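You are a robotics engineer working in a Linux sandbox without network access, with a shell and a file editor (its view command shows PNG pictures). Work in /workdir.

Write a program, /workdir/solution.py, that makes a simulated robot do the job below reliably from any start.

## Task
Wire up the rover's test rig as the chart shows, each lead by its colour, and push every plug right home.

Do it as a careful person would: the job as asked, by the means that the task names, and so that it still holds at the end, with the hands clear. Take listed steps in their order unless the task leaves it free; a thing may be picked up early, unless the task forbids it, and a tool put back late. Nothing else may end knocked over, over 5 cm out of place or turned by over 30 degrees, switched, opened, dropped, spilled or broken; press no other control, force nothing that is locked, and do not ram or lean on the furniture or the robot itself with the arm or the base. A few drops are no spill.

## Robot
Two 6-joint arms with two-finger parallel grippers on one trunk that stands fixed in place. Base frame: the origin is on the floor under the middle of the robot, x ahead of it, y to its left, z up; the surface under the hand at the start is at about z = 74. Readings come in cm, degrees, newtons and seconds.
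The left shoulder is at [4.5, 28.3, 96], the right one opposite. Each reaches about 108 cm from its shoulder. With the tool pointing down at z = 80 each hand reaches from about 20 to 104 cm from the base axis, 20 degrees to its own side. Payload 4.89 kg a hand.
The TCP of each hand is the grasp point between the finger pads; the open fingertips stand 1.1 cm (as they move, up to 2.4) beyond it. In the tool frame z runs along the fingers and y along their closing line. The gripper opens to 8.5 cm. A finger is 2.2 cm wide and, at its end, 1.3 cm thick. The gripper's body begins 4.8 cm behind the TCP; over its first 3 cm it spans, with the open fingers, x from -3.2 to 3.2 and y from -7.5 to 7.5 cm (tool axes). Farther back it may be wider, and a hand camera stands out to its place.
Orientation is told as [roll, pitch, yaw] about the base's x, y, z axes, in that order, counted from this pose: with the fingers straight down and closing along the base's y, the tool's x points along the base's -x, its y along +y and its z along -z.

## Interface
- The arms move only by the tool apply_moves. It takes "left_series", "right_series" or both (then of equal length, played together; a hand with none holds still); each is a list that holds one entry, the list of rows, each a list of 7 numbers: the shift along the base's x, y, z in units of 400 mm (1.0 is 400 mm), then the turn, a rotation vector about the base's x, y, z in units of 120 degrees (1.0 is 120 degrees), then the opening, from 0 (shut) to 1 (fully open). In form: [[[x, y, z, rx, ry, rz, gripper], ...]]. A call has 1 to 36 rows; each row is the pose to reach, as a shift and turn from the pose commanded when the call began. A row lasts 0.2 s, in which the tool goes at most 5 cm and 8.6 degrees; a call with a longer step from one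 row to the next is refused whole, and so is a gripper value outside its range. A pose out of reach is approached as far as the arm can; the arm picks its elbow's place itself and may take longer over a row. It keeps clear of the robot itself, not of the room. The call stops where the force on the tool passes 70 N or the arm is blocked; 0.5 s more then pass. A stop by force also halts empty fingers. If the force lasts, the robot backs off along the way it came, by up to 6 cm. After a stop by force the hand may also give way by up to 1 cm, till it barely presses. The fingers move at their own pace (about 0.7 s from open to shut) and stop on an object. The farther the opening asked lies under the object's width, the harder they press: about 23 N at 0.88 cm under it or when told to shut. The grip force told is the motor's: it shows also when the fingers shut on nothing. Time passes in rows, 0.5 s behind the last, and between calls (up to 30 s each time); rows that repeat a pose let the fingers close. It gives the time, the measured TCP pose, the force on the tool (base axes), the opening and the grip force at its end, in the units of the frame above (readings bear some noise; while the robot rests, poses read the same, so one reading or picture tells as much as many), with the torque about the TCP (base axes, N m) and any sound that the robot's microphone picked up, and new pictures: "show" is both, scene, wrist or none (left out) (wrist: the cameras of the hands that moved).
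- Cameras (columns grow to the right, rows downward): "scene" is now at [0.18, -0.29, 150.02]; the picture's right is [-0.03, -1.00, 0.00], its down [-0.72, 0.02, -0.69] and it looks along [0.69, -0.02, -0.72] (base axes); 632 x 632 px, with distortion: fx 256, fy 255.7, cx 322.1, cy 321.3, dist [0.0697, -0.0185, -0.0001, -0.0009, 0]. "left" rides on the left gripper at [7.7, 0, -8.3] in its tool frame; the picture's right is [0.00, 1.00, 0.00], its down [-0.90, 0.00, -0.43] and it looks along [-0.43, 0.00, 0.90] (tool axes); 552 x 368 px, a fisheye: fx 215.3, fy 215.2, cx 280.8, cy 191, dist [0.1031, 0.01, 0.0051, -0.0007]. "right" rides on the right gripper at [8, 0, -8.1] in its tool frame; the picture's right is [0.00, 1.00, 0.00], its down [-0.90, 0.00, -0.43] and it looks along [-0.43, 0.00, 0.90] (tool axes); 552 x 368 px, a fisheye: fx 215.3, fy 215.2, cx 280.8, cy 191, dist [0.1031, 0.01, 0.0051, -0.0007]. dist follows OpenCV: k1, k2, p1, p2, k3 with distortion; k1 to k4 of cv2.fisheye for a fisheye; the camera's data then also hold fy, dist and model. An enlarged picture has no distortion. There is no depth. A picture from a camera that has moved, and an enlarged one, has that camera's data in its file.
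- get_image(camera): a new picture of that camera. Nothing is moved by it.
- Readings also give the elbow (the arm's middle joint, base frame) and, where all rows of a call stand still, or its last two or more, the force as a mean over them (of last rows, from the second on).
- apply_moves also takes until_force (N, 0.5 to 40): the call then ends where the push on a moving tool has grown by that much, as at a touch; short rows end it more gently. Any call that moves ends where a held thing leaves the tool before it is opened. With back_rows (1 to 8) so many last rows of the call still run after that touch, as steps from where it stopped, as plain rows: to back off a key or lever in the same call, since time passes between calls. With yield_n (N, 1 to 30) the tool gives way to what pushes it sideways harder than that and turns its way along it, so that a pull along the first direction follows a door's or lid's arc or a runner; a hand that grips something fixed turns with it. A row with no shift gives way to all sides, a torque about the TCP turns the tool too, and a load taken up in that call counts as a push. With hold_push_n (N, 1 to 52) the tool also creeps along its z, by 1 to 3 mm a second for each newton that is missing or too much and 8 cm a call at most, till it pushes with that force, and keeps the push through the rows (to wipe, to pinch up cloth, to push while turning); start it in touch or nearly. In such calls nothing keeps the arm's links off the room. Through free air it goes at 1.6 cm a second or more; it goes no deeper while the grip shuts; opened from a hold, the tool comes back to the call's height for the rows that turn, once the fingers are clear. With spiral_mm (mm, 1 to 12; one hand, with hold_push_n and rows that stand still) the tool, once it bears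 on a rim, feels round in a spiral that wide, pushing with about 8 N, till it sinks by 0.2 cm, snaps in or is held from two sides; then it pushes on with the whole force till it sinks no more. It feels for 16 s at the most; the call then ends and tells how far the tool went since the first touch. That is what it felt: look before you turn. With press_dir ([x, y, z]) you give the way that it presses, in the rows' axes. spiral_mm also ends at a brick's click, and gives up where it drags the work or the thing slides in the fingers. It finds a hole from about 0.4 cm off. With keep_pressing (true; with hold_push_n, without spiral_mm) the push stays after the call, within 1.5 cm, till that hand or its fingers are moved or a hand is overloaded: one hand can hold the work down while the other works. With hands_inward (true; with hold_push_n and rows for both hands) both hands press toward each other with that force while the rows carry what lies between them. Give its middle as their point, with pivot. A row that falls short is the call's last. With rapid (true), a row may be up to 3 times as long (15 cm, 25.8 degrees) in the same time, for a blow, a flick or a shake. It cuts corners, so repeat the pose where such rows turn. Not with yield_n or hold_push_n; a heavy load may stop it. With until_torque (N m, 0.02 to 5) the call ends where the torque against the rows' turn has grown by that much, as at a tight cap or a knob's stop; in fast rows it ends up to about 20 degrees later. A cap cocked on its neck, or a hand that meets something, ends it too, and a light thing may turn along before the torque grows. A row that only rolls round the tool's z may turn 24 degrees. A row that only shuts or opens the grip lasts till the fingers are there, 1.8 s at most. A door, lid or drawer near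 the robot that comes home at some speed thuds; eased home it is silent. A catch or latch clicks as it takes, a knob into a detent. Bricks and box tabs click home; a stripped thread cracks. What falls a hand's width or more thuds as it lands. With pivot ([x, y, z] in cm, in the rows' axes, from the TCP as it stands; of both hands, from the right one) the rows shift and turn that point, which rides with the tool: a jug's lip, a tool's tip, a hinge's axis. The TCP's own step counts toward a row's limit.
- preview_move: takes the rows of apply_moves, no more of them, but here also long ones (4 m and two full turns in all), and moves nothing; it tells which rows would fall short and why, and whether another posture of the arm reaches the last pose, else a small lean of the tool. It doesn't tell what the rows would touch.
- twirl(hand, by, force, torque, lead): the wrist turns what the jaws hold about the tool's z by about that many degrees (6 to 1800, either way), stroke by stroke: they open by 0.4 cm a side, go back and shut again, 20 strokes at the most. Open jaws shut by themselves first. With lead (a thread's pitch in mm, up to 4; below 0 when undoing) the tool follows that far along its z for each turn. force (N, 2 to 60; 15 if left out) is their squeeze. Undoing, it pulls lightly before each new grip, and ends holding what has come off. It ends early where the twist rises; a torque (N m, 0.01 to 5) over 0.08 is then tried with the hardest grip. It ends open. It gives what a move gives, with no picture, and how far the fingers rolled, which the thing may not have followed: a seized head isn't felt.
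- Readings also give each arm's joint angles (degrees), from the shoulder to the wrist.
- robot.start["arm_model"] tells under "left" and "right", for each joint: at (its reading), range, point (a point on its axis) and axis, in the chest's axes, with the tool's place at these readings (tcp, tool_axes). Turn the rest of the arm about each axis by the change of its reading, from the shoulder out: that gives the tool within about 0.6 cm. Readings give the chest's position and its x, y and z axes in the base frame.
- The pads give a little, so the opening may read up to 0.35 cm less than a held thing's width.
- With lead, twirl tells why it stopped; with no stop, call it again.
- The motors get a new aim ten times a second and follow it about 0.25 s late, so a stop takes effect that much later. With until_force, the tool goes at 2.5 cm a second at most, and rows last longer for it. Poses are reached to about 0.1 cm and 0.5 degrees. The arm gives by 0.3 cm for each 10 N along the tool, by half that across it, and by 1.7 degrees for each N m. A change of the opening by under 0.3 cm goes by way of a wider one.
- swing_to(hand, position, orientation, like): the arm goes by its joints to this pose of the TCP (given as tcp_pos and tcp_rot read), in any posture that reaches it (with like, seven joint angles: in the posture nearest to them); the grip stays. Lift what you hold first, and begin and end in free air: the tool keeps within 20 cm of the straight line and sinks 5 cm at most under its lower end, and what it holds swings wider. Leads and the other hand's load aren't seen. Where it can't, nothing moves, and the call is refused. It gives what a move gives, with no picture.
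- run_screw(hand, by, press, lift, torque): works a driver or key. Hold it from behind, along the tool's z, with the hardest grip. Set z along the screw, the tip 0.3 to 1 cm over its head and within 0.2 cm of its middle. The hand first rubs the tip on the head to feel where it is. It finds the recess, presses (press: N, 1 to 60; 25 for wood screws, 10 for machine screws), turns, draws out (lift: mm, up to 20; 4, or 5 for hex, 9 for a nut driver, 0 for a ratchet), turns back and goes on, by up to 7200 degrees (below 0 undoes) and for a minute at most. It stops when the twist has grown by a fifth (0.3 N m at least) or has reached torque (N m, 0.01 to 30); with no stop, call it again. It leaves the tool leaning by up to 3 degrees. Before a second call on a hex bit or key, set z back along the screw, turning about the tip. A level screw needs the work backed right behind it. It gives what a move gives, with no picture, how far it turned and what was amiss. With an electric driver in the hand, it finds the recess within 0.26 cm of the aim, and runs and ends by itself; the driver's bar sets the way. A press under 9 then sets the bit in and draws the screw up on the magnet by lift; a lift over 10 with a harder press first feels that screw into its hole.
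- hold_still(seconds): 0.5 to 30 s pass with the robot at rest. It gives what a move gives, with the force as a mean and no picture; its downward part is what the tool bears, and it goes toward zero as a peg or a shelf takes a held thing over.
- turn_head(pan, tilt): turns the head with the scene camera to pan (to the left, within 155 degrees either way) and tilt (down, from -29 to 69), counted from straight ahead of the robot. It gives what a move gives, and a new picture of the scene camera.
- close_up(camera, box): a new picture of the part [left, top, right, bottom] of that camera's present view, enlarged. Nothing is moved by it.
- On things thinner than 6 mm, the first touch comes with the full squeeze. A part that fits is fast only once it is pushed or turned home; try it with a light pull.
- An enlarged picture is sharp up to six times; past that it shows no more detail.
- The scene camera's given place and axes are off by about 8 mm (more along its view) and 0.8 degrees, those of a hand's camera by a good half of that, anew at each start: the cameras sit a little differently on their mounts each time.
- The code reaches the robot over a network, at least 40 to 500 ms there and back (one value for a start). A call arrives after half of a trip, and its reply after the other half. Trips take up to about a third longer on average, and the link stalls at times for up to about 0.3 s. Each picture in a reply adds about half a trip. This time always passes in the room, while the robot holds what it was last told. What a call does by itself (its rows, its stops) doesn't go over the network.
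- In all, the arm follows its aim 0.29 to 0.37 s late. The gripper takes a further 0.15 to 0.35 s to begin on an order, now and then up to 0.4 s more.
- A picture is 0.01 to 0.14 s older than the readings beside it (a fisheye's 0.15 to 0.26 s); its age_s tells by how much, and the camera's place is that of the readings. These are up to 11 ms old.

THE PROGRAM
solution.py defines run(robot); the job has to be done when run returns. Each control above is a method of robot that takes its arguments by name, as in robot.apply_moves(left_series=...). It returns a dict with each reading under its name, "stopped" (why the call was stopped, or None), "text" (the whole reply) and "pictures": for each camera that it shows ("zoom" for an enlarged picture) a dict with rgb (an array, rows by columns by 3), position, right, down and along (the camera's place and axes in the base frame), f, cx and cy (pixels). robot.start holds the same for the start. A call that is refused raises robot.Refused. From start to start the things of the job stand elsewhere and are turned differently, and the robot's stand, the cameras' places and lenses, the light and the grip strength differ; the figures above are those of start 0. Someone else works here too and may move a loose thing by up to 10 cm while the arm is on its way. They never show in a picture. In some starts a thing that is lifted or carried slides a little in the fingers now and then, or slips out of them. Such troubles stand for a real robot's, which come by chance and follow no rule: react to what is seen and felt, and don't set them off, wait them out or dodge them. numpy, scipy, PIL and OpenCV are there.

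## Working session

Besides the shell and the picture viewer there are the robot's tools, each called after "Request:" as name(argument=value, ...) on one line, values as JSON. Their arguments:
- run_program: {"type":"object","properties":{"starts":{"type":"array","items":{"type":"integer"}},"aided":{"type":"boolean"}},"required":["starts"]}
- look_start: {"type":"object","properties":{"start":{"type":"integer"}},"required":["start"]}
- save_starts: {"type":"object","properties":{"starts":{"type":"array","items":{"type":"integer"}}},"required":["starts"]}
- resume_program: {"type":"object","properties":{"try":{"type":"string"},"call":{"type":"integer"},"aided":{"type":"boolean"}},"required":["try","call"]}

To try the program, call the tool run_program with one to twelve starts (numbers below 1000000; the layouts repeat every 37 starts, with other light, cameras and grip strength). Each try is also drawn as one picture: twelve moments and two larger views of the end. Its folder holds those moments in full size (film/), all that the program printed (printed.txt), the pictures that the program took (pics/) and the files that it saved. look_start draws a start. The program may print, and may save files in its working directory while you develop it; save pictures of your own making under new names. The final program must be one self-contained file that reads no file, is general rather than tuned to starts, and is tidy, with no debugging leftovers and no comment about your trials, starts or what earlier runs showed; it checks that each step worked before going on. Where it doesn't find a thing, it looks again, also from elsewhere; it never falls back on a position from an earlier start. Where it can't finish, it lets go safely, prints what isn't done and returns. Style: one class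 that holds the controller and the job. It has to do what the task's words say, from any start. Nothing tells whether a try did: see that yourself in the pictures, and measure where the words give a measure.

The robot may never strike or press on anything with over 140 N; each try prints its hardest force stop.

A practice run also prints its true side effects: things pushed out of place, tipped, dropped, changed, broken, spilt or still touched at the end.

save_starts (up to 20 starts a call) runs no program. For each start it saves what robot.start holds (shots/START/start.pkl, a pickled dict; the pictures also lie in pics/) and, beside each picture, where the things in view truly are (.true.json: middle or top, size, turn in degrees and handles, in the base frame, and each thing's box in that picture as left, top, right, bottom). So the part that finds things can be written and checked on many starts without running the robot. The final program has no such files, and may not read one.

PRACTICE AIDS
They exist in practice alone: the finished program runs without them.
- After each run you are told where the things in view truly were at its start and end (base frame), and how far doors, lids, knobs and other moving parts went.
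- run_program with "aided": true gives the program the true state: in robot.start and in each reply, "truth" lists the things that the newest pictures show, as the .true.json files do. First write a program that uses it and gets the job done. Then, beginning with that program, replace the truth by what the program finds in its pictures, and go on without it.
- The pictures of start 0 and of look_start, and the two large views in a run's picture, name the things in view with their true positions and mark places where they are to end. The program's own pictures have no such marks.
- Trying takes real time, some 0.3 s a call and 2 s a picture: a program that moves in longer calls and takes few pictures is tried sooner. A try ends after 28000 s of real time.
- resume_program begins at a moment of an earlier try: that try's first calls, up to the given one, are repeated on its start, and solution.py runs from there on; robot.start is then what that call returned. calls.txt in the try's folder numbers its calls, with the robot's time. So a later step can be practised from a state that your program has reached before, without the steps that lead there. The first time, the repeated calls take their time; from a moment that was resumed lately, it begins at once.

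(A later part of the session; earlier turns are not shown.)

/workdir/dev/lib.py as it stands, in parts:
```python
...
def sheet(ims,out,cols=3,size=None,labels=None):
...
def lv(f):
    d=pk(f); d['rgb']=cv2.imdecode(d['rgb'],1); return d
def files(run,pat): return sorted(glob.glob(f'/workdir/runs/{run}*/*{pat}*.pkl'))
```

```bash
cd /workdir; ls; ls dev; wc -l dev/*.py; cat dev/v1.py
```

```text
dev
pics
runs
shots
solution.py
start0
E0.pkl
ba.py
ba2.py
ba3.py
dbg1.py
dbg2.py
lib.py
m0.png
m1.png
m2.png
m3.png
meas.py
mont.py
o.png
o2.png
survey.py
t_spot.py
v1.py
xbase.py
   46 dev/ba.py
   28 dev/ba2.py
   13 dev/ba3.py
   82 dev/dbg1.py
   54 dev/dbg2.py
   47 dev/lib.py
   18 dev/meas.py
   20 dev/mont.py
   11 dev/survey.py
    8 dev/t_spot.py
  272 dev/v1.py
   36 dev/xbase.py
  635 total
import cv2
import numpy as np
from scipy.optimize import least_squares
from scipy.spatial.transform import Rotation

TABLE_Z = 74.0
SOCKET_HEIGHT = 2.9
SOCKETS = {'GPS unit': (22.5, 'usb'), 'CAMERA unit': (14.5, 'usb'), 'GPS': (7.6, 'usb'), 'CAM': (3.8, 'usb'),
           'RADIO': (0.0, 'net'), 'DRIVE': (-3.8, 'net'), 'POWER': (-7.6, 'barrel'),
           'RADIO unit': (-14.5, 'net'), 'DRIVER unit': (-22.5, 'net'), '12 V unit': (-30.5, 'barrel')}
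WIRING = {'white': ('GPS unit', 'GPS'), 'blue': ('CAMERA unit', 'CAM'), 'yellow': ('RADIO', 'RADIO unit'),
          'green': ('DRIVE', 'DRIVER unit'), 'red': ('POWER', '12 V unit')}
OPENING = {'usb': (1.3, 0.55), 'net': (1.3, 0.9), 'barrel': (0.68, 0.68)}
TIP = {'usb': 0.9, 'net': 1.3, 'barrel': 1.0}
SIDE = {'left': 1, 'right': -1}
UP = np.array([0.0, 0.0, 1.0])
DOWNWARD = np.diag([-1.0, 1.0, -1.0])


def turn(roll=0.0, pitch=0.0, yaw=0.0):
    return Rotation.from_euler('xyz', [roll, pitch, yaw], degrees=True).as_matrix()


def project(view, points):
    """Pixels at which base-frame points appear in a view."""
    local = (np.asarray(points, float) - view['position']) @ view['axes'].T
    depth = np.maximum(local[..., 2], 1e-3)
    x, y = local[..., 0] / depth, local[..., 1] / depth
    k = view.get('dist')
    if k is not None:
        r = np.hypot(x, y) + 1e-9
        if view.get('model') == 'fisheye':
            a = np.arctan(r)
            gain = a * (1 + k[0] * a**2 + k[1] * a**4 + k[2] * a**6 + k[3] * a**8) / r
        else:
            r = np.minimum(r, 2.0)
            gain = 1 + k[0] * r**2 + k[1] * r**4 + k[4] * r**6
        x, y = x * gain, y * gain
    return np.stack([x * view['f'] + view['cx'], y * view.get('fy', view['f']) + view['cy']], -1)


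def sample(image, pixels):
    pixels = np.asarray(pixels, np.float32)
    return cv2.remap(image, pixels[..., 0], pixels[..., 1], cv2.INTER_LINEAR, borderMode=cv2.BORDER_REPLICATE)


def inside(view, pixels, margin=0):
    rows, cols = view['rgb'].shape[:2]
    return ((pixels[..., 0] >= margin) & (pixels[..., 0] <= cols - 1 - margin)
            & (pixels[..., 1] >= margin) & (pixels[..., 1] <= rows - 1 - margin))


def remount(view, error):
    """The view with its camera shifted (cm) and turned (degrees) in its own axes."""
    return dict(view, position=view['position'] + error[:3] @ view['axes'],
                axes=Rotation.from_rotvec(error[3:], degrees=True).as_matrix() @ view['axes'])


def peak(score):
    """Row and column of a map's highest value, to a fraction of a cell."""
    i, j = np.unravel_index(np.argmax(score), score.shape)
    if not (0 < i < score.shape[0] - 1 and 0 < j < score.shape[1] - 1):
        return None
    vertex = lambda a, b, c: 0.5 * (a - c) / min(a - 2 * b + c, -1e-9)
    return np.array([i + vertex(*score[i - 1:i + 2, j]), j + vertex(*score[i, j - 1:j + 2])])


class Wiring:
    def __init__(self, robot):
        self.robot = robot
        self.state = dict(robot.start)
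        self.grip = {hand: 1.0 for hand in SIDE}
        self.mount = {camera: np.zeros(6) for camera in ('left', 'right', 'scene')}
        self.lens, self.eye = {}, {}
        for camera, picture in robot.start['pictures'].items():
            self.lens[camera] = self.as_view(picture)
            if camera in SIDE:
                place, axes = self.pose(camera)
                self.eye[camera] = (axes.T @ (self.lens[camera]['position'] - place), self.lens[camera]['axes'] @ axes)
        self.rig = None
        self.sightings = []
        self.heard = ''

    # ---- moving
    def pose(self, hand):
        return np.array(self.state[hand + '_tcp_pos'], float), turn(*self.state[hand + '_tcp_rot']) @ DOWNWARD

    def play(self, hand, rows, **options):
        for first in range(0, len(rows), 36):
            part = np.array(rows[first:first + 36], float)
            if first:
                before = np.array(rows[first - 1], float)
                part[:, :3] -= before[:3]
                part[:, 3:6] = (Rotation.from_rotvec(part[:, 3:6], degrees=True)
                                * Rotation.from_rotvec(before[3:6], degrees=True).inv()).as_rotvec(degrees=True)
            part[:, :6] /= [40, 40, 40, 120, 120, 120]
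            reply = self.robot.apply_moves(**{hand + '_series': [part.tolist()]}, **options)
            self.state.update(reply)
            self.heard += ''.join(line for line in reply['text'].split('\n') if line.startswith('heard'))
            if reply['stopped']:
                break
        return reply

    def move(self, hand, *path, axes=None, gap=None, step=3.0, rest=1, **options):
        """Go through the points of a path in straight lines, turning to the given axes on the way."""
        place, now = self.pose(hand)
        if gap is not None:
            self.grip[hand] = float(np.clip(gap / 8.5, 0, 1))
        spin = np.zeros(3) if axes is None else Rotation.from_matrix(axes @ now.T).as_rotvec(degrees=True)
        points = np.array([place, *(path or [place])], float) - place
        legs = np.linalg.norm(np.diff(points, axis=0), axis=1)
        turning = int(np.argmax(legs))
        rows = []
        for leg, length in enumerate(legs):
            count = int(max(1, np.ceil(length / step), np.ceil(np.linalg.norm(spin) / 7) * (leg == turning)))
            for share in np.arange(1, count + 1) / count:
                rows.append([*(points[leg] + share * (points[leg + 1] - points[leg])),
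                             *(spin * np.clip(leg - turning + share, 0, 1)), self.grip[hand]])
        return self.play(hand, rows + rows[-1:] * rest, **options)

    def shift(self, hand, by, **options):
        return self.move(hand, self.pose(hand)[0] + by, **options)

    def settle(self, hand, place, axes):
        for _ in range(3):
            now, now_axes = self.pose(hand)
            if np.linalg.norm(place - now) < 0.035 and Rotation.from_matrix(axes @ now_axes.T).magnitude() < 0.007:
                break
            self.move(hand, place, axes=axes)

    def travel(self, hand, place, axes, height=12.0, **options):
        now = self.pose(hand)[0]
        level = max(self.table() + height, min(now[2], place[2]))
        path = [np.r_[p[:2], level] for p in (now, place) if p[2] < level - 0.1]
        if now[2] >= level - 0.1 and not path: path = []
        return self.move(hand, *path, place, axes=axes, **options)

    def park(self, hand):
        self.travel(hand, np.array([52.0, 46.0 * SIDE[hand], 100.0]), DOWNWARD, step=4.5, rest=0)

    # ---- looking
    @staticmethod
    def as_view(picture):
        u, _, v = np.linalg.svd(np.array([picture['right'], picture['down'], picture['along']], float))
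        return dict(picture, axes=u @ v, position=np.array(picture['position'], float))

    def camera_at(self, camera):
        if camera == 'scene':
            return self.lens[camera]
        place, axes = self.pose(camera)
        offset, own = self.eye[camera]
        return dict(self.lens[camera], position=place + axes @ offset, axes=own @ axes.T)

    def look(self, camera, points, raw=False):
        """An enlarged picture that holds the given points."""
        lens = remount(self.camera_at(camera), self.mount[camera])
        pixels = project(lens, points)
        size = np.array(lens['rgb'].shape[1::-1])
        low = np.clip(pixels.min(0), 0, size - 30)
        high = np.clip(pixels.max(0), low + 30, size)
        reply = self.robot.close_up(camera=camera, box=[int(v) for v in (*low, *high)])
        view = self.as_view(reply['pictures']['zoom'])
        return view if raw else remount(view, self.mount[camera])

    # ---- the rig
    def table(self):
        return TABLE_Z if self.rig is None else self.rig[2] - SOCKET_HEIGHT

    def on_rig(self, out, along, up=0.0, rig=None):
        """The base-frame point so far out from the face, to the left of the middle socket and above it."""
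        rig = self.rig if rig is None else rig
        local = np.stack(np.broadcast_arrays(-np.asarray(out, float), along, up), -1)
        return rig[:3] + local @ turn(yaw=rig[3]).T

    def spot_rig(self):
        cell = 0.5
        xs, ys = np.arange(50, 125, cell), np.arange(-60, 60, cell)
        view = self.as_view(self.robot.get_image(camera='scene')['pictures']['scene'])
        best = (0.0, None)
        for yaw in range(-24, 25, 3):
            grid = np.stack(np.broadcast_arrays(xs[:, None], ys[None], TABLE_Z), -1) @ turn(yaw=yaw).T
            r, g, b = np.moveaxis(sample(view['rgb'], project(view, grid)).astype(np.float32) + 6, -1, 0)
            orange = np.clip(np.log(r / b) - 0.6, 0, 0.4) / 0.4 * (r > 1.25 * g) * (g > 1.15 * b)
            azure = np.clip(np.log(b / r) - 0.1, 0, 0.25) / 0.25
            def mean(image, x0, x1, y0, y1):
                size = (int((y1 - y0) / cell), int((x1 - x0) / cell))
                blurred = cv2.blur(image.astype(np.float32), size)
                return np.roll(blurred, (-round((x0 + x1) / 2 / cell), -round((y0 + y1) / 2 / cell)), (0, 1))
            score = (mean(orange, 0, 2, -10, 10) + mean(orange, 0, 7, -10, 10) - mean(orange, -2, 0, -10, 10)
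                     - mean(orange, 0, 4, -13, -10) - mean(orange, 0, 4, 10, 13) + mean(azure, 0, 5, 11.5, 17.5))
            i, j = np.unravel_index(np.argmax(score), score.shape)
            if score[i, j] > best[0]:
                best = (score[i, j], np.r_[grid[i, j, :2], TABLE_Z + SOCKET_HEIGHT, yaw])
        return best

    def socket_response(self, view, name, reach, cell, out=0.0):
        """How well a socket's outline fits at each place of the face around the expected one."""
        along, kind = SOCKETS[name]
        half = np.array(OPENING[kind]) / 2
        pad, span = int(0.85 / cell), int(reach / cell)
        steps = np.arange(-pad, pad + 1) * cell
        u, v = np.meshgrid(steps, steps)
        depth = np.hypot(u, v) - half[0] if kind == 'barrel' else np.maximum(abs(u) - half[0], abs(v) - half[1])
        kernel = depth * np.exp(-0.5 * (depth / max(0.04, 1.2 * cell)) ** 2)
        kernel /= np.where(kernel > 0, kernel[kernel > 0].sum(), -kernel[kernel < 0].sum())
        steps = np.arange(-pad - span, pad + span + 1) * cell
        pixels = project(view, self.on_rig(out, along + steps[None], steps[:, None]))
        face = np.log(sample(view['rgb'], pixels).astype(np.float32) @ np.float32([0.3, 0.55, 0.15]) + 8)
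        return cv2.matchTemplate(face, kernel.astype(np.float32), cv2.TM_CCORR)

    def find_socket(self, view, name, reach, around=(0.0, 0.0)):
        cell = 0.02
        score = self.socket_response(view, name, reach, cell)
        top = peak(score)
        if top is None or score.max() < 0.25:
            return None
        up, along = (top - len(score) // 2) * cell
        return self.on_rig(0.0, SOCKETS[name][0] + along, up)

    def sight_sockets(self, hand, raw, reach):
        view = remount(raw, self.mount[hand])
        names = [n for n, (along, _) in SOCKETS.items() if inside(view, project(view, self.on_rig(0, along)), 25)]
        if len(names) < 2:
            return 0
        cell = 0.06
        best = (-1.0, None)
        for out in np.arange(-3, 3.1, 0.4) if reach > 1.5 else np.arange(-1.2, 1.3, 0.4):
            score = sum(np.clip(cv2.dilate(self.socket_response(view, n, reach, cell, out), np.ones((3, 3))), 0, 0.6)
                        for n in names)
            score = cv2.blur(score, (3, 3))
            if score.max() > best[0]:
                up, along = (np.array(np.unravel_index(np.argmax(score), score.shape)) - len(score) // 2) * cell
                best = (score.max(), self.on_rig(out, along, up) - self.rig[:3])
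        view = dict(view, position=view['position'] - best[1])
        found = [(n, self.find_socket(view, n, 0.3)) for n in names]
        found = [(SOCKETS[n][0], project(view, place)) for n, place in found if place is not None]
        if len(found) >= (4 if reach > 1.5 else 2):
            self.sightings.append((hand, {k: v for k, v in raw.items() if k != 'rgb'},
                                   np.array([f[0] for f in found]), np.array([f[1] for f in found])))
            self.adjust()
            return len(found)
        return 0

    def adjust(self):
        """Fit the rig's pose and both cameras' mounting errors to all sightings of sockets."""
        def misfit(x):
            mount = {'left': x[4:10], 'right': x[10:16]}
            pixels = [(project(remount(view, mount[hand]), self.on_rig(0, along, rig=x[:4])) - seen).ravel()
                      for hand, view, along, seen in self.sightings]
            return np.concatenate(pixels + [x[4:] * 0.5, [(x[2] - TABLE_Z - SOCKET_HEIGHT) * 0.3]])
        x = least_squares(misfit, np.r_[self.rig, self.mount['left'], self.mount['right']]).x
        fit = least_squares(misfit, x, loss='cauchy', f_scale=0.7)
        self.rig, self.mount['left'], self.mount['right'] = fit.x[:4], fit.x[4:10], fit.x[10:16]
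        self.misfit = np.abs(fit.fun[:-13])

    def calibrate(self, hand):
        side = SIDE[hand]
        views = [(2, 0, -30, 0, 22), (2, 0, -20, -30 * side, 19), (2, 22 * side, -15, 0, 19), (8, 0, -38, 0, 18), (12, 0, -5, 0, 18), (18, -22 * side, -20, 25 * side, 20)]
        seen = 0
        for along, roll, pitch, yaw, distance in views:
            axes = turn(roll, pitch, yaw + self.rig[3]) @ DOWNWARD
            offset, own = self.eye[hand]
            target = self.on_rig(0, along * side)
            place = target - distance * (axes @ own[2]) - axes @ offset
            self.travel(hand, place, axes, height=8, rest=2)
            lens = self.camera_at(hand)
            box = target + 0.55 * distance * np.array([lens['axes'][0], -lens['axes'][0], lens['axes'][1], -lens['axes'][1]])
            raw = self.look(hand, box, raw=True)
            n = self.sight_sockets(hand, raw, 1.2 if seen else 3.0)
            seen += n > 0
            self.log('calib', hand, n, self.rig, self.mount[hand], self.misfit.mean(), self.misfit.max())
        return seen
```

```bash
cd /workdir; cat dev/dbg1.py; cat dev/dbg2.py; cat dev/lib.py
```

```text
import pickle, time
np.set_printoptions(precision=2,suppress=True,linewidth=200)
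class Dbg(Wiring):
    n=0
    def log(s,*a): print('%.0f'%s.state['time_s'],*a)
    def truth(s): return s.robot.get_image(camera='scene').get('truth') or []
    def keep(s,view,tag,**extra):
        s.n+=1
        d=dict(view); d.update(extra); d['rig']=s.rig; d['tcp']={h:s.pose(h) for h in SIDE}
        d['rgb']=cv2.imencode('.png',view['rgb'])[1]
        pickle.dump(d,open('%03d_%s.pkl'%(s.n,tag),'wb'))
    def look(s,camera,points,raw=False,tag='calib'):
        orig=s.robot
        class R:
            def close_up(_,**k):
                r=orig.close_up(**k); s.tr=r.get('truth'); return r
        s.robot=R()
        try: v=Wiring.look(s,camera,points,raw)
        finally: s.robot=orig
        s.keep(v,tag,truth=s.tr,camera=camera)
        return v
    def plugs(s,col,done):
        P=[t for t in s.tr if t['name']==col+' plug']
        return [t for t in P if all(np.linalg.norm(np.array(t['centre'])-s.on_rig(1.3,SOCKETS[d][0]))>1 for d in done)]
    def F(s,h): return np.array(s.state.get(h+'_mean force',s.state[h+'_contact_force']))
    def job(s):
        for h in SIDE: s.park(h)
        sc,s.rig=s.spot_rig(); s.log('spot',sc,s.rig)
        for h in SIDE:
            s.calibrate(h); s.park(h)
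        done=[]
        for col in ['white','blue','green','yellow','red']:
            kind=SOCKETS[WIRING[col][0]][1]
            order={'white':[1,0],'blue':[0,1],'green':[0,1],'yellow':[1,0],'red':[1,0]}[col]
            for k in order:
                name=WIRING[col][k]; sock=s.on_rig(0,SOCKETS[name][0])
                s.look('scene',[s.on_rig(0,32,3),s.on_rig(0,-40,3),s.on_rig(25,32,-3),s.on_rig(25,-40,-3)],tag='scene')
                P=sorted(s.plugs(col,done),key=lambda t:-t['centre'][1])
                if not P: s.log('none',col); continue
                t=P[0] if k==0 else P[-1]
                h='left' if sock[1]+t['centre'][1]>0 else 'right'
                c=np.array(t['centre'])
                s.travel(h,np.r_[c[0]+2,c[1],96],DOWNWARD,gap=8.5)
                s.look(h,[c+[14,0,0],c+[-12,0,0],c+[0,20,0],c+[0,-20,0]],tag='over')
                for hh in (8,4.5):
                    t=min(s.plugs(col,done),key=lambda u:np.linalg.norm(np.array(u['centre'])-c))
                    c=np.array(t['centre']); R=turn(yaw=t['yaw']+90); a=R[:,0]
                    body=c+a*(0.5-TIP[kind]/2)
                    s.travel(h,body+UP*hh,R@DOWNWARD,gap=2.9,height=5)
                    s.look(h,body+np.array([[5,0,0],[-5,0,0],[0,5,0],[0,-5,0]])@R.T,tag='near_'+col)
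                s.log(col,name,h,t)
                z=s.table()+2.5
                r=s.move(h,np.r_[body[:2],z],step=.3,until_force=5)
                s.move(h,gap=0,rest=0)
                p,A=s.pose(h); off=A.T@(np.r_[body[:2],s.table()+.65]-p); off[1]=0
                PR=A.T@R; pitch=np.degrees(np.arctan2(PR[2,0],-PR[0,0]))
                s.log(' grasp',r['stopped'],p,s.state[h+'_finger_gap'],off,pitch)
                A=turn(yaw=s.rig[3])@turn(pitch=-pitch)@DOWNWARD; fw=turn(yaw=s.rig[3])[:,0]
                at=lambda gapx: sock-fw*(1.5+TIP[kind]+gapx)-A@off
                s.travel(h,at(1.6),A,height=8,step=2)
                s.settle(h,at(1.6),A)
                p,_=s.pose(h)
                v=s.look(h,p+np.array([[4,0,1],[-2.6,0,-2.3],[0,2.4,-2],[0,-2.4,-2]]),tag='held_'+col)
                f=s.find_socket(v,name,.4); s.log(' socket seen',None if f is None else f-sock)
                s.move(h,at(.3),axes=A); s.settle(h,at(.3),A)
                r=s.move(h,at(-.5),step=.1,until_force=6,rest=0)
                depth=lambda:(s.pose(h)[0]-at(0))
                s.log(' enter',depth(),bool(r['stopped']))
                s.heard=''
                if depth()[0]>.15:
                  for i in range(12):
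                    s.shift(h,fw*.2,rest=2); s.log('   push',depth(),s.F(h),s.heard)
                    if s.heard or s.F(h)[0]<-20: break
                if s.heard: done.append(name)
                s.shift(h,-fw*.3)
                s.move(h,gap=2.4); s.shift(h,UP*7)
                s.park(h)
        s.look('scene',[s.on_rig(0,32,3),s.on_rig(0,-40,3),s.on_rig(25,32,-3),s.on_rig(25,-40,-3)],tag='scene')
        s.log('done',len(done))
def run(robot): Dbg(robot).job()


import pickle, time
np.set_printoptions(precision=2,suppress=True,linewidth=200)
class Dbg(Wiring):
    n=0
    def log(s,*a): print('%.0f'%s.state['time_s'],*a)
    def truth(s): return s.robot.get_image(camera='scene').get('truth') or []
    def keep(s,view,tag,**extra):
        s.n+=1
        d=dict(view); d.update(extra); d['rig']=s.rig; d['tcp']={h:s.pose(h) for h in SIDE}
        d['rgb']=cv2.imencode('.png',view['rgb'])[1]
        pickle.dump(d,open('%03d_%s.pkl'%(s.n,tag),'wb'))
    def look(s,camera,points,raw=False,tag='calib'):
        orig=s.robot
        class R:
            def close_up(_,**k):
                r=orig.close_up(**k); s.tr=r.get('truth'); return r
        s.robot=R()
        try: v=Wiring.look(s,camera,points,raw)
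        finally: s.robot=orig
        s.keep(v,tag,truth=s.tr,camera=camera)
        return v
    def plugs(s,col,done):
        P=[t for t in s.tr if t['name']==col+' plug']
        return [t for t in P if all(np.linalg.norm(np.array(t['centre'])-s.on_rig(1.3,SOCKETS[d][0]))>1 for d in done)]
    def F(s,h): return np.array(s.state.get(h+'_mean force',s.state[h+'_contact_force']))
    def job(s):
        for h in SIDE: s.park(h)
        sc,s.rig=s.spot_rig(); s.log('spot',sc,s.rig)
        for h in SIDE:
            s.calibrate(h); s.park(h)
        done=[]
        s.look('scene',[s.on_rig(0,32,3),s.on_rig(0,-40,3),s.on_rig(25,32,-3),s.on_rig(25,-40,-3)],tag='scene')
        tr=s.tr
        for col,name,h,k in [('white','GPS unit','left',0),(['red','yellow','green'][int(s.rig[1]*10)%3],'DRIVE','right',-1)]:
                kind=SOCKETS[WIRING[col][0]][1]; sock=s.on_rig(0,SOCKETS[name][0]); s.tr=tr
                t=sorted(s.plugs(col,done),key=lambda t:-t['centre'][1])[k]
                c=np.array(t['centre']); R=turn(yaw=t['yaw']+90); a=R[:,0]
                body=c+a*(0.5-TIP[kind]/2)
                s.travel(h,body+UP*8,R@DOWNWARD,gap=2.9,height=5,step=4.5)
                s.look(h,body+np.array([[5,0,0],[-7,0,0],[0,6,0],[0,-6,0]])@R.T,tag='near_'+col)
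                s.move(h,body+UP*4)
                r=s.move(h,np.r_[body[:2],s.table()+2.5],step=.4,until_force=5,rest=0)
                s.move(h,gap=0,rest=0)
                box=lambda:s.pose(h)[0]+np.array([[-4,0,-1],[3.2,0,2.3],[0,2.4,2],[0,-2.4,2]])@s.pose(h)[1].T
                s.look(h,box(),tag='grip_'+col)
                p,A=s.pose(h); off=A.T@(np.r_[body[:2],s.table()+.65]-p); off[1]=0
                A=turn(yaw=s.rig[3])@DOWNWARD; fw=turn(yaw=s.rig[3])[:,0]
                at=lambda gapx: sock-fw*(1.5+TIP[kind]+gapx)-A@off
                s.travel(h,at(1.6),A,height=6.7,step=2)
                v=s.look(h,box(),tag='held_'+col)
                f=s.find_socket(v,name,.4); s.log(' socket seen',None if f is None else f-sock,s.state[h+'_finger_gap'])
def run(robot): Dbg(robot).job()
import numpy as np, cv2, json
def load(path):
    p=json.load(open(path+'.json'))
    for k in ('position','right','down','along','dist'):
        if k in p: p[k]=np.array(p[k],float)
    p['rgb']=cv2.imread(path+'.png')[...,::-1].copy()
    return p
def Rc(p):
    R=np.array([p['right'],p['down'],p['along']]); U,_,V=np.linalg.svd(R); return U@V
def rays(p,uv):
    uv=np.atleast_2d(np.array(uv,float))
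    K=np.array([[p['f'],0,p['cx']],[0,p.get('fy',p['f']),p['cy']],[0,0,1]])
    if p.get('model')=='fisheye': n=cv2.fisheye.undistortPoints(uv[None],K,p['dist'])[0]
    elif 'dist' in p: n=cv2.undistortPoints(uv[None],K,p['dist'])[:,0]
    else: n=(uv-[p['cx'],p['cy']])/p['f']
    d=np.c_[n,np.ones(len(n))]@Rc(p); return d/np.linalg.norm(d,axis=1)[:,None]
def onplane(p,uv,val,ax=2):
    d=rays(p,uv); t=(val-p['position'][ax])/d[:,ax]; return p['position']+d*t[:,None]
def proj(p,X):
    X=np.atleast_2d(X); c=(X-p['position'])@Rc(p).T
    x,y=c[:,0]/c[:,2],c[:,1]/c[:,2]
    if p.get('model')=='fisheye':
        r=np.hypot(c[:,0],c[:,1])+1e-12; th=np.arctan2(r,c[:,2]); k=p['dist']
        td=th*(1+k[0]*th**2+k[1]*th**4+k[2]*th**6+k[3]*th**8); x,y=c[:,0]/r*td,c[:,1]/r*td
    elif 'dist' in p:
        k=p['dist']; r2=x*x+y*y; s=1+k[0]*r2+k[1]*r2**2+k[4]*r2**3
        x,y=x*s+2*k[2]*x*y+k[3]*(r2+2*x*x), y*s+k[2]*(r2+2*y*y)+2*k[3]*x*y
    return np.c_[x*p['f']+p['cx'],y*p.get('fy',p['f'])+p['cy']]
import pickle
def pk(path): return pickle.load(open(path,'rb'))
def sheet(ims,out,cols=3,size=None,labels=None):
    T=[]
    for i,im in enumerate(ims):
        im=np.ascontiguousarray(im)
        if im.ndim==2: im=np.dstack([im]*3)
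        if size: im=cv2.resize(im,size,interpolation=cv2.INTER_AREA)
        else: im=im.copy()
        cv2.putText(im,str(labels[i] if labels else i),(5,18),0,.55,(255,255,0),2)
        T.append(im)
    H=max(t.shape[0] for t in T); W=max(t.shape[1] for t in T)
    T=[cv2.copyMakeBorder(t,0,H-t.shape[0],0,W-t.shape[1],0) for t in T]
    while len(T)%cols: T.append(np.zeros_like(T[0]))
    cv2.imwrite(out,np.vstack([np.hstack(T[i:i+cols]) for i in range(0,len(T),cols)])[...,::-1])
import glob,os
def lv(f):
    d=pk(f); d['rgb']=cv2.imdecode(d['rgb'],1); return d
def files(run,pat): return sorted(glob.glob(f'/workdir/runs/{run}*/*{pat}*.pkl'))
```

```bash
cd /workdir; ls runs; ls runs/010_start3; cat > dev/t1.py <<'E'
import sys; sys.path.insert(0,'/workdir/dev')
from lib import *
F=files('010','scene')
V=[lv(f) for f in F]
print([v['rgb'].shape for v in V], V[0]['f'])
sheet([v['rgb'] for v in V[:4]],'/workdir/dev/o.png',cols=2,labels=[f.split('/')[-2] for f in F])
E
python3 dev/t1.py
```

```text
002_start1
003_start0
004_start0
005_start0
006_start0
007_start0
008_start0
009_start0
010_start10
010_start11
010_start13
010_start15
010_start16
010_start3
010_start5
010_start7
001_calib.pkl
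002_calib.pkl
003_calib.pkl
004_calib.pkl
005_calib.pkl
006_calib.pkl
007_calib.pkl
008_calib.pkl
009_calib.pkl
010_calib.pkl
011_calib.pkl
012_calib.pkl
013_scene.pkl
014_near_white.pkl
015_grip_white.pkl
016_held_white.pkl
017_near_green.pkl
018_grip_green.pkl
019_held_green.pkl
calls.txt
film
film.png
pics
printed.txt
solution.py
[(632, 632, 3), (632, 632, 3), (632, 632, 3), (632, 632, 3), (632, 632, 3), (632, 632, 3), (632, 632, 3), (632, 632, 3)] 873.8
```

View /workdir/dev/o.png

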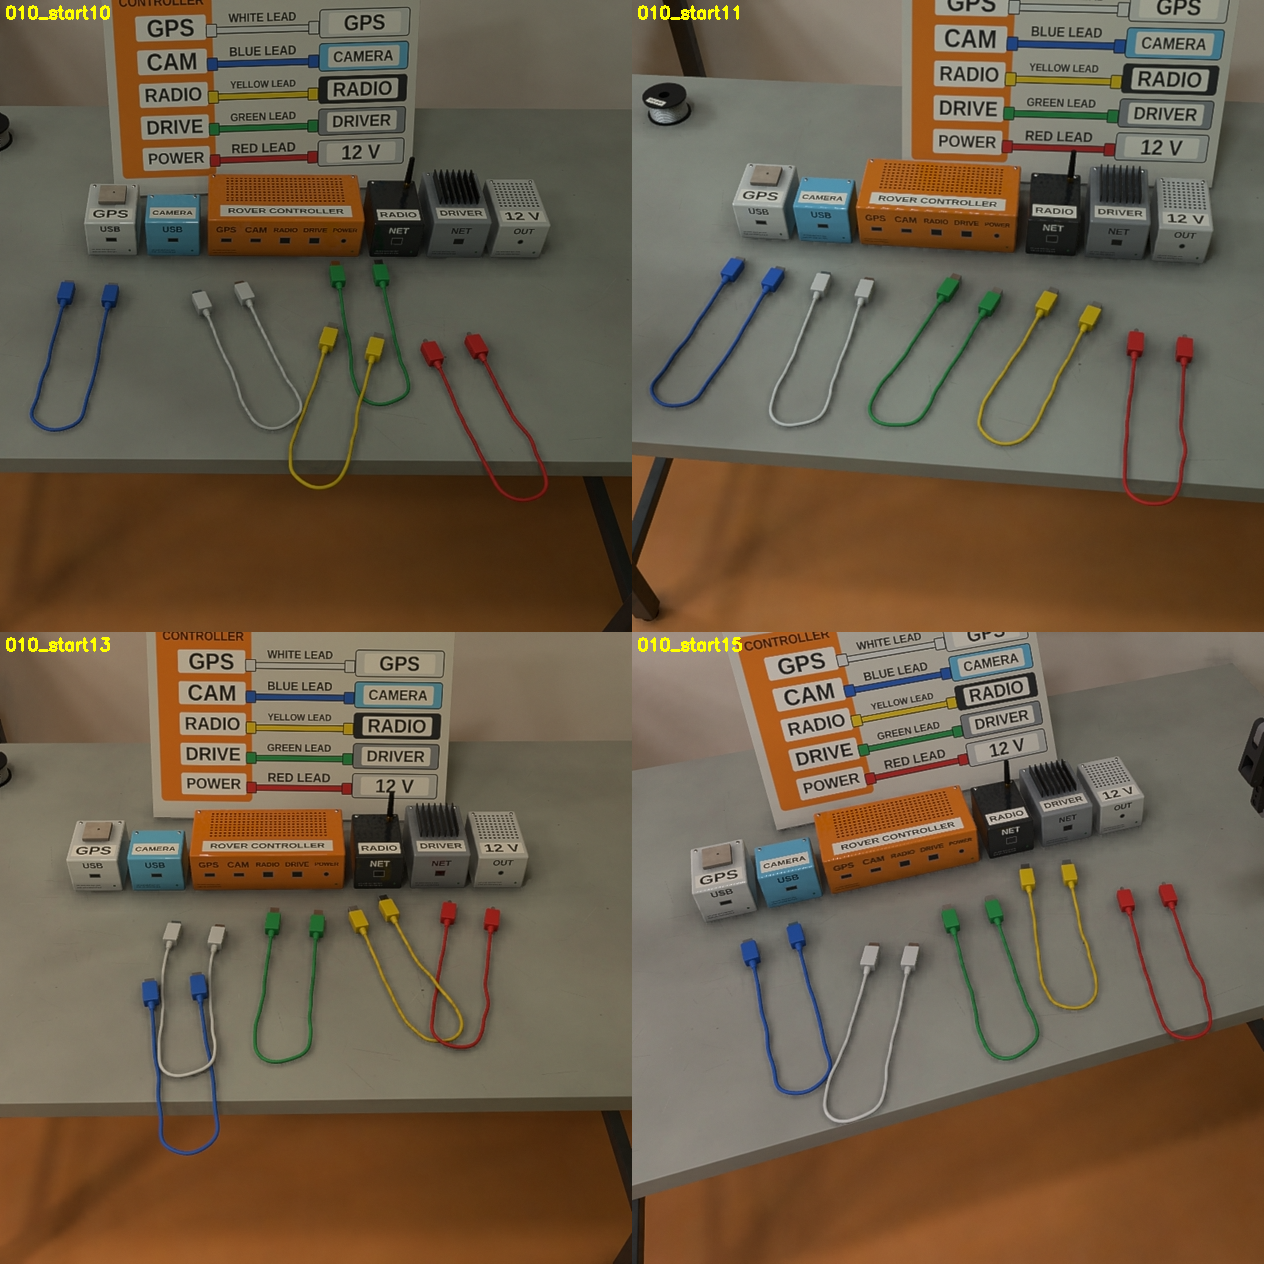

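```bash
cd /workdir; cat > dev/t1.py <<'E'
import sys; sys.path.insert(0,'/workdir/dev')
from lib import *
F=files('010','near')
V=[lv(f) for f in F]
print([v['rgb'].shape for v in V][:2], V[0]['f'])
sheet([v['rgb'][::-1,::-1] for v in V],'/workdir/dev/o.png',cols=4,size=(414,276),labels=[f.split('/')[-2][4:]+f[-10:-4] for f in F])
F=files('010','grip')+files('010','held')
V=[lv(f) for f in F]
print([v['rgb'].shape for v in V][:2], V[0]['f'])
sheet([v['rgb'][::-1,::-1] for v in V[:16]],'/workdir/dev/o2.png',cols=4,size=(414,276),labels=[f.split('/')[-2][4:]+f[-10:-4] for f in F])
sheet([v['rgb'][::-1,::-1] for v in V[16:]],'/workdir/dev/o3.png',cols=4,size=(414,276),labels=[f.split('/')[-2][4:]+f[-10:-4] for f in F[16:]])
E
python3 dev/t1.py
```

```text
[(552, 552, 3), (552, 552, 3)] 771.0
[(552, 552, 3), (552, 552, 3)] 766.6
```

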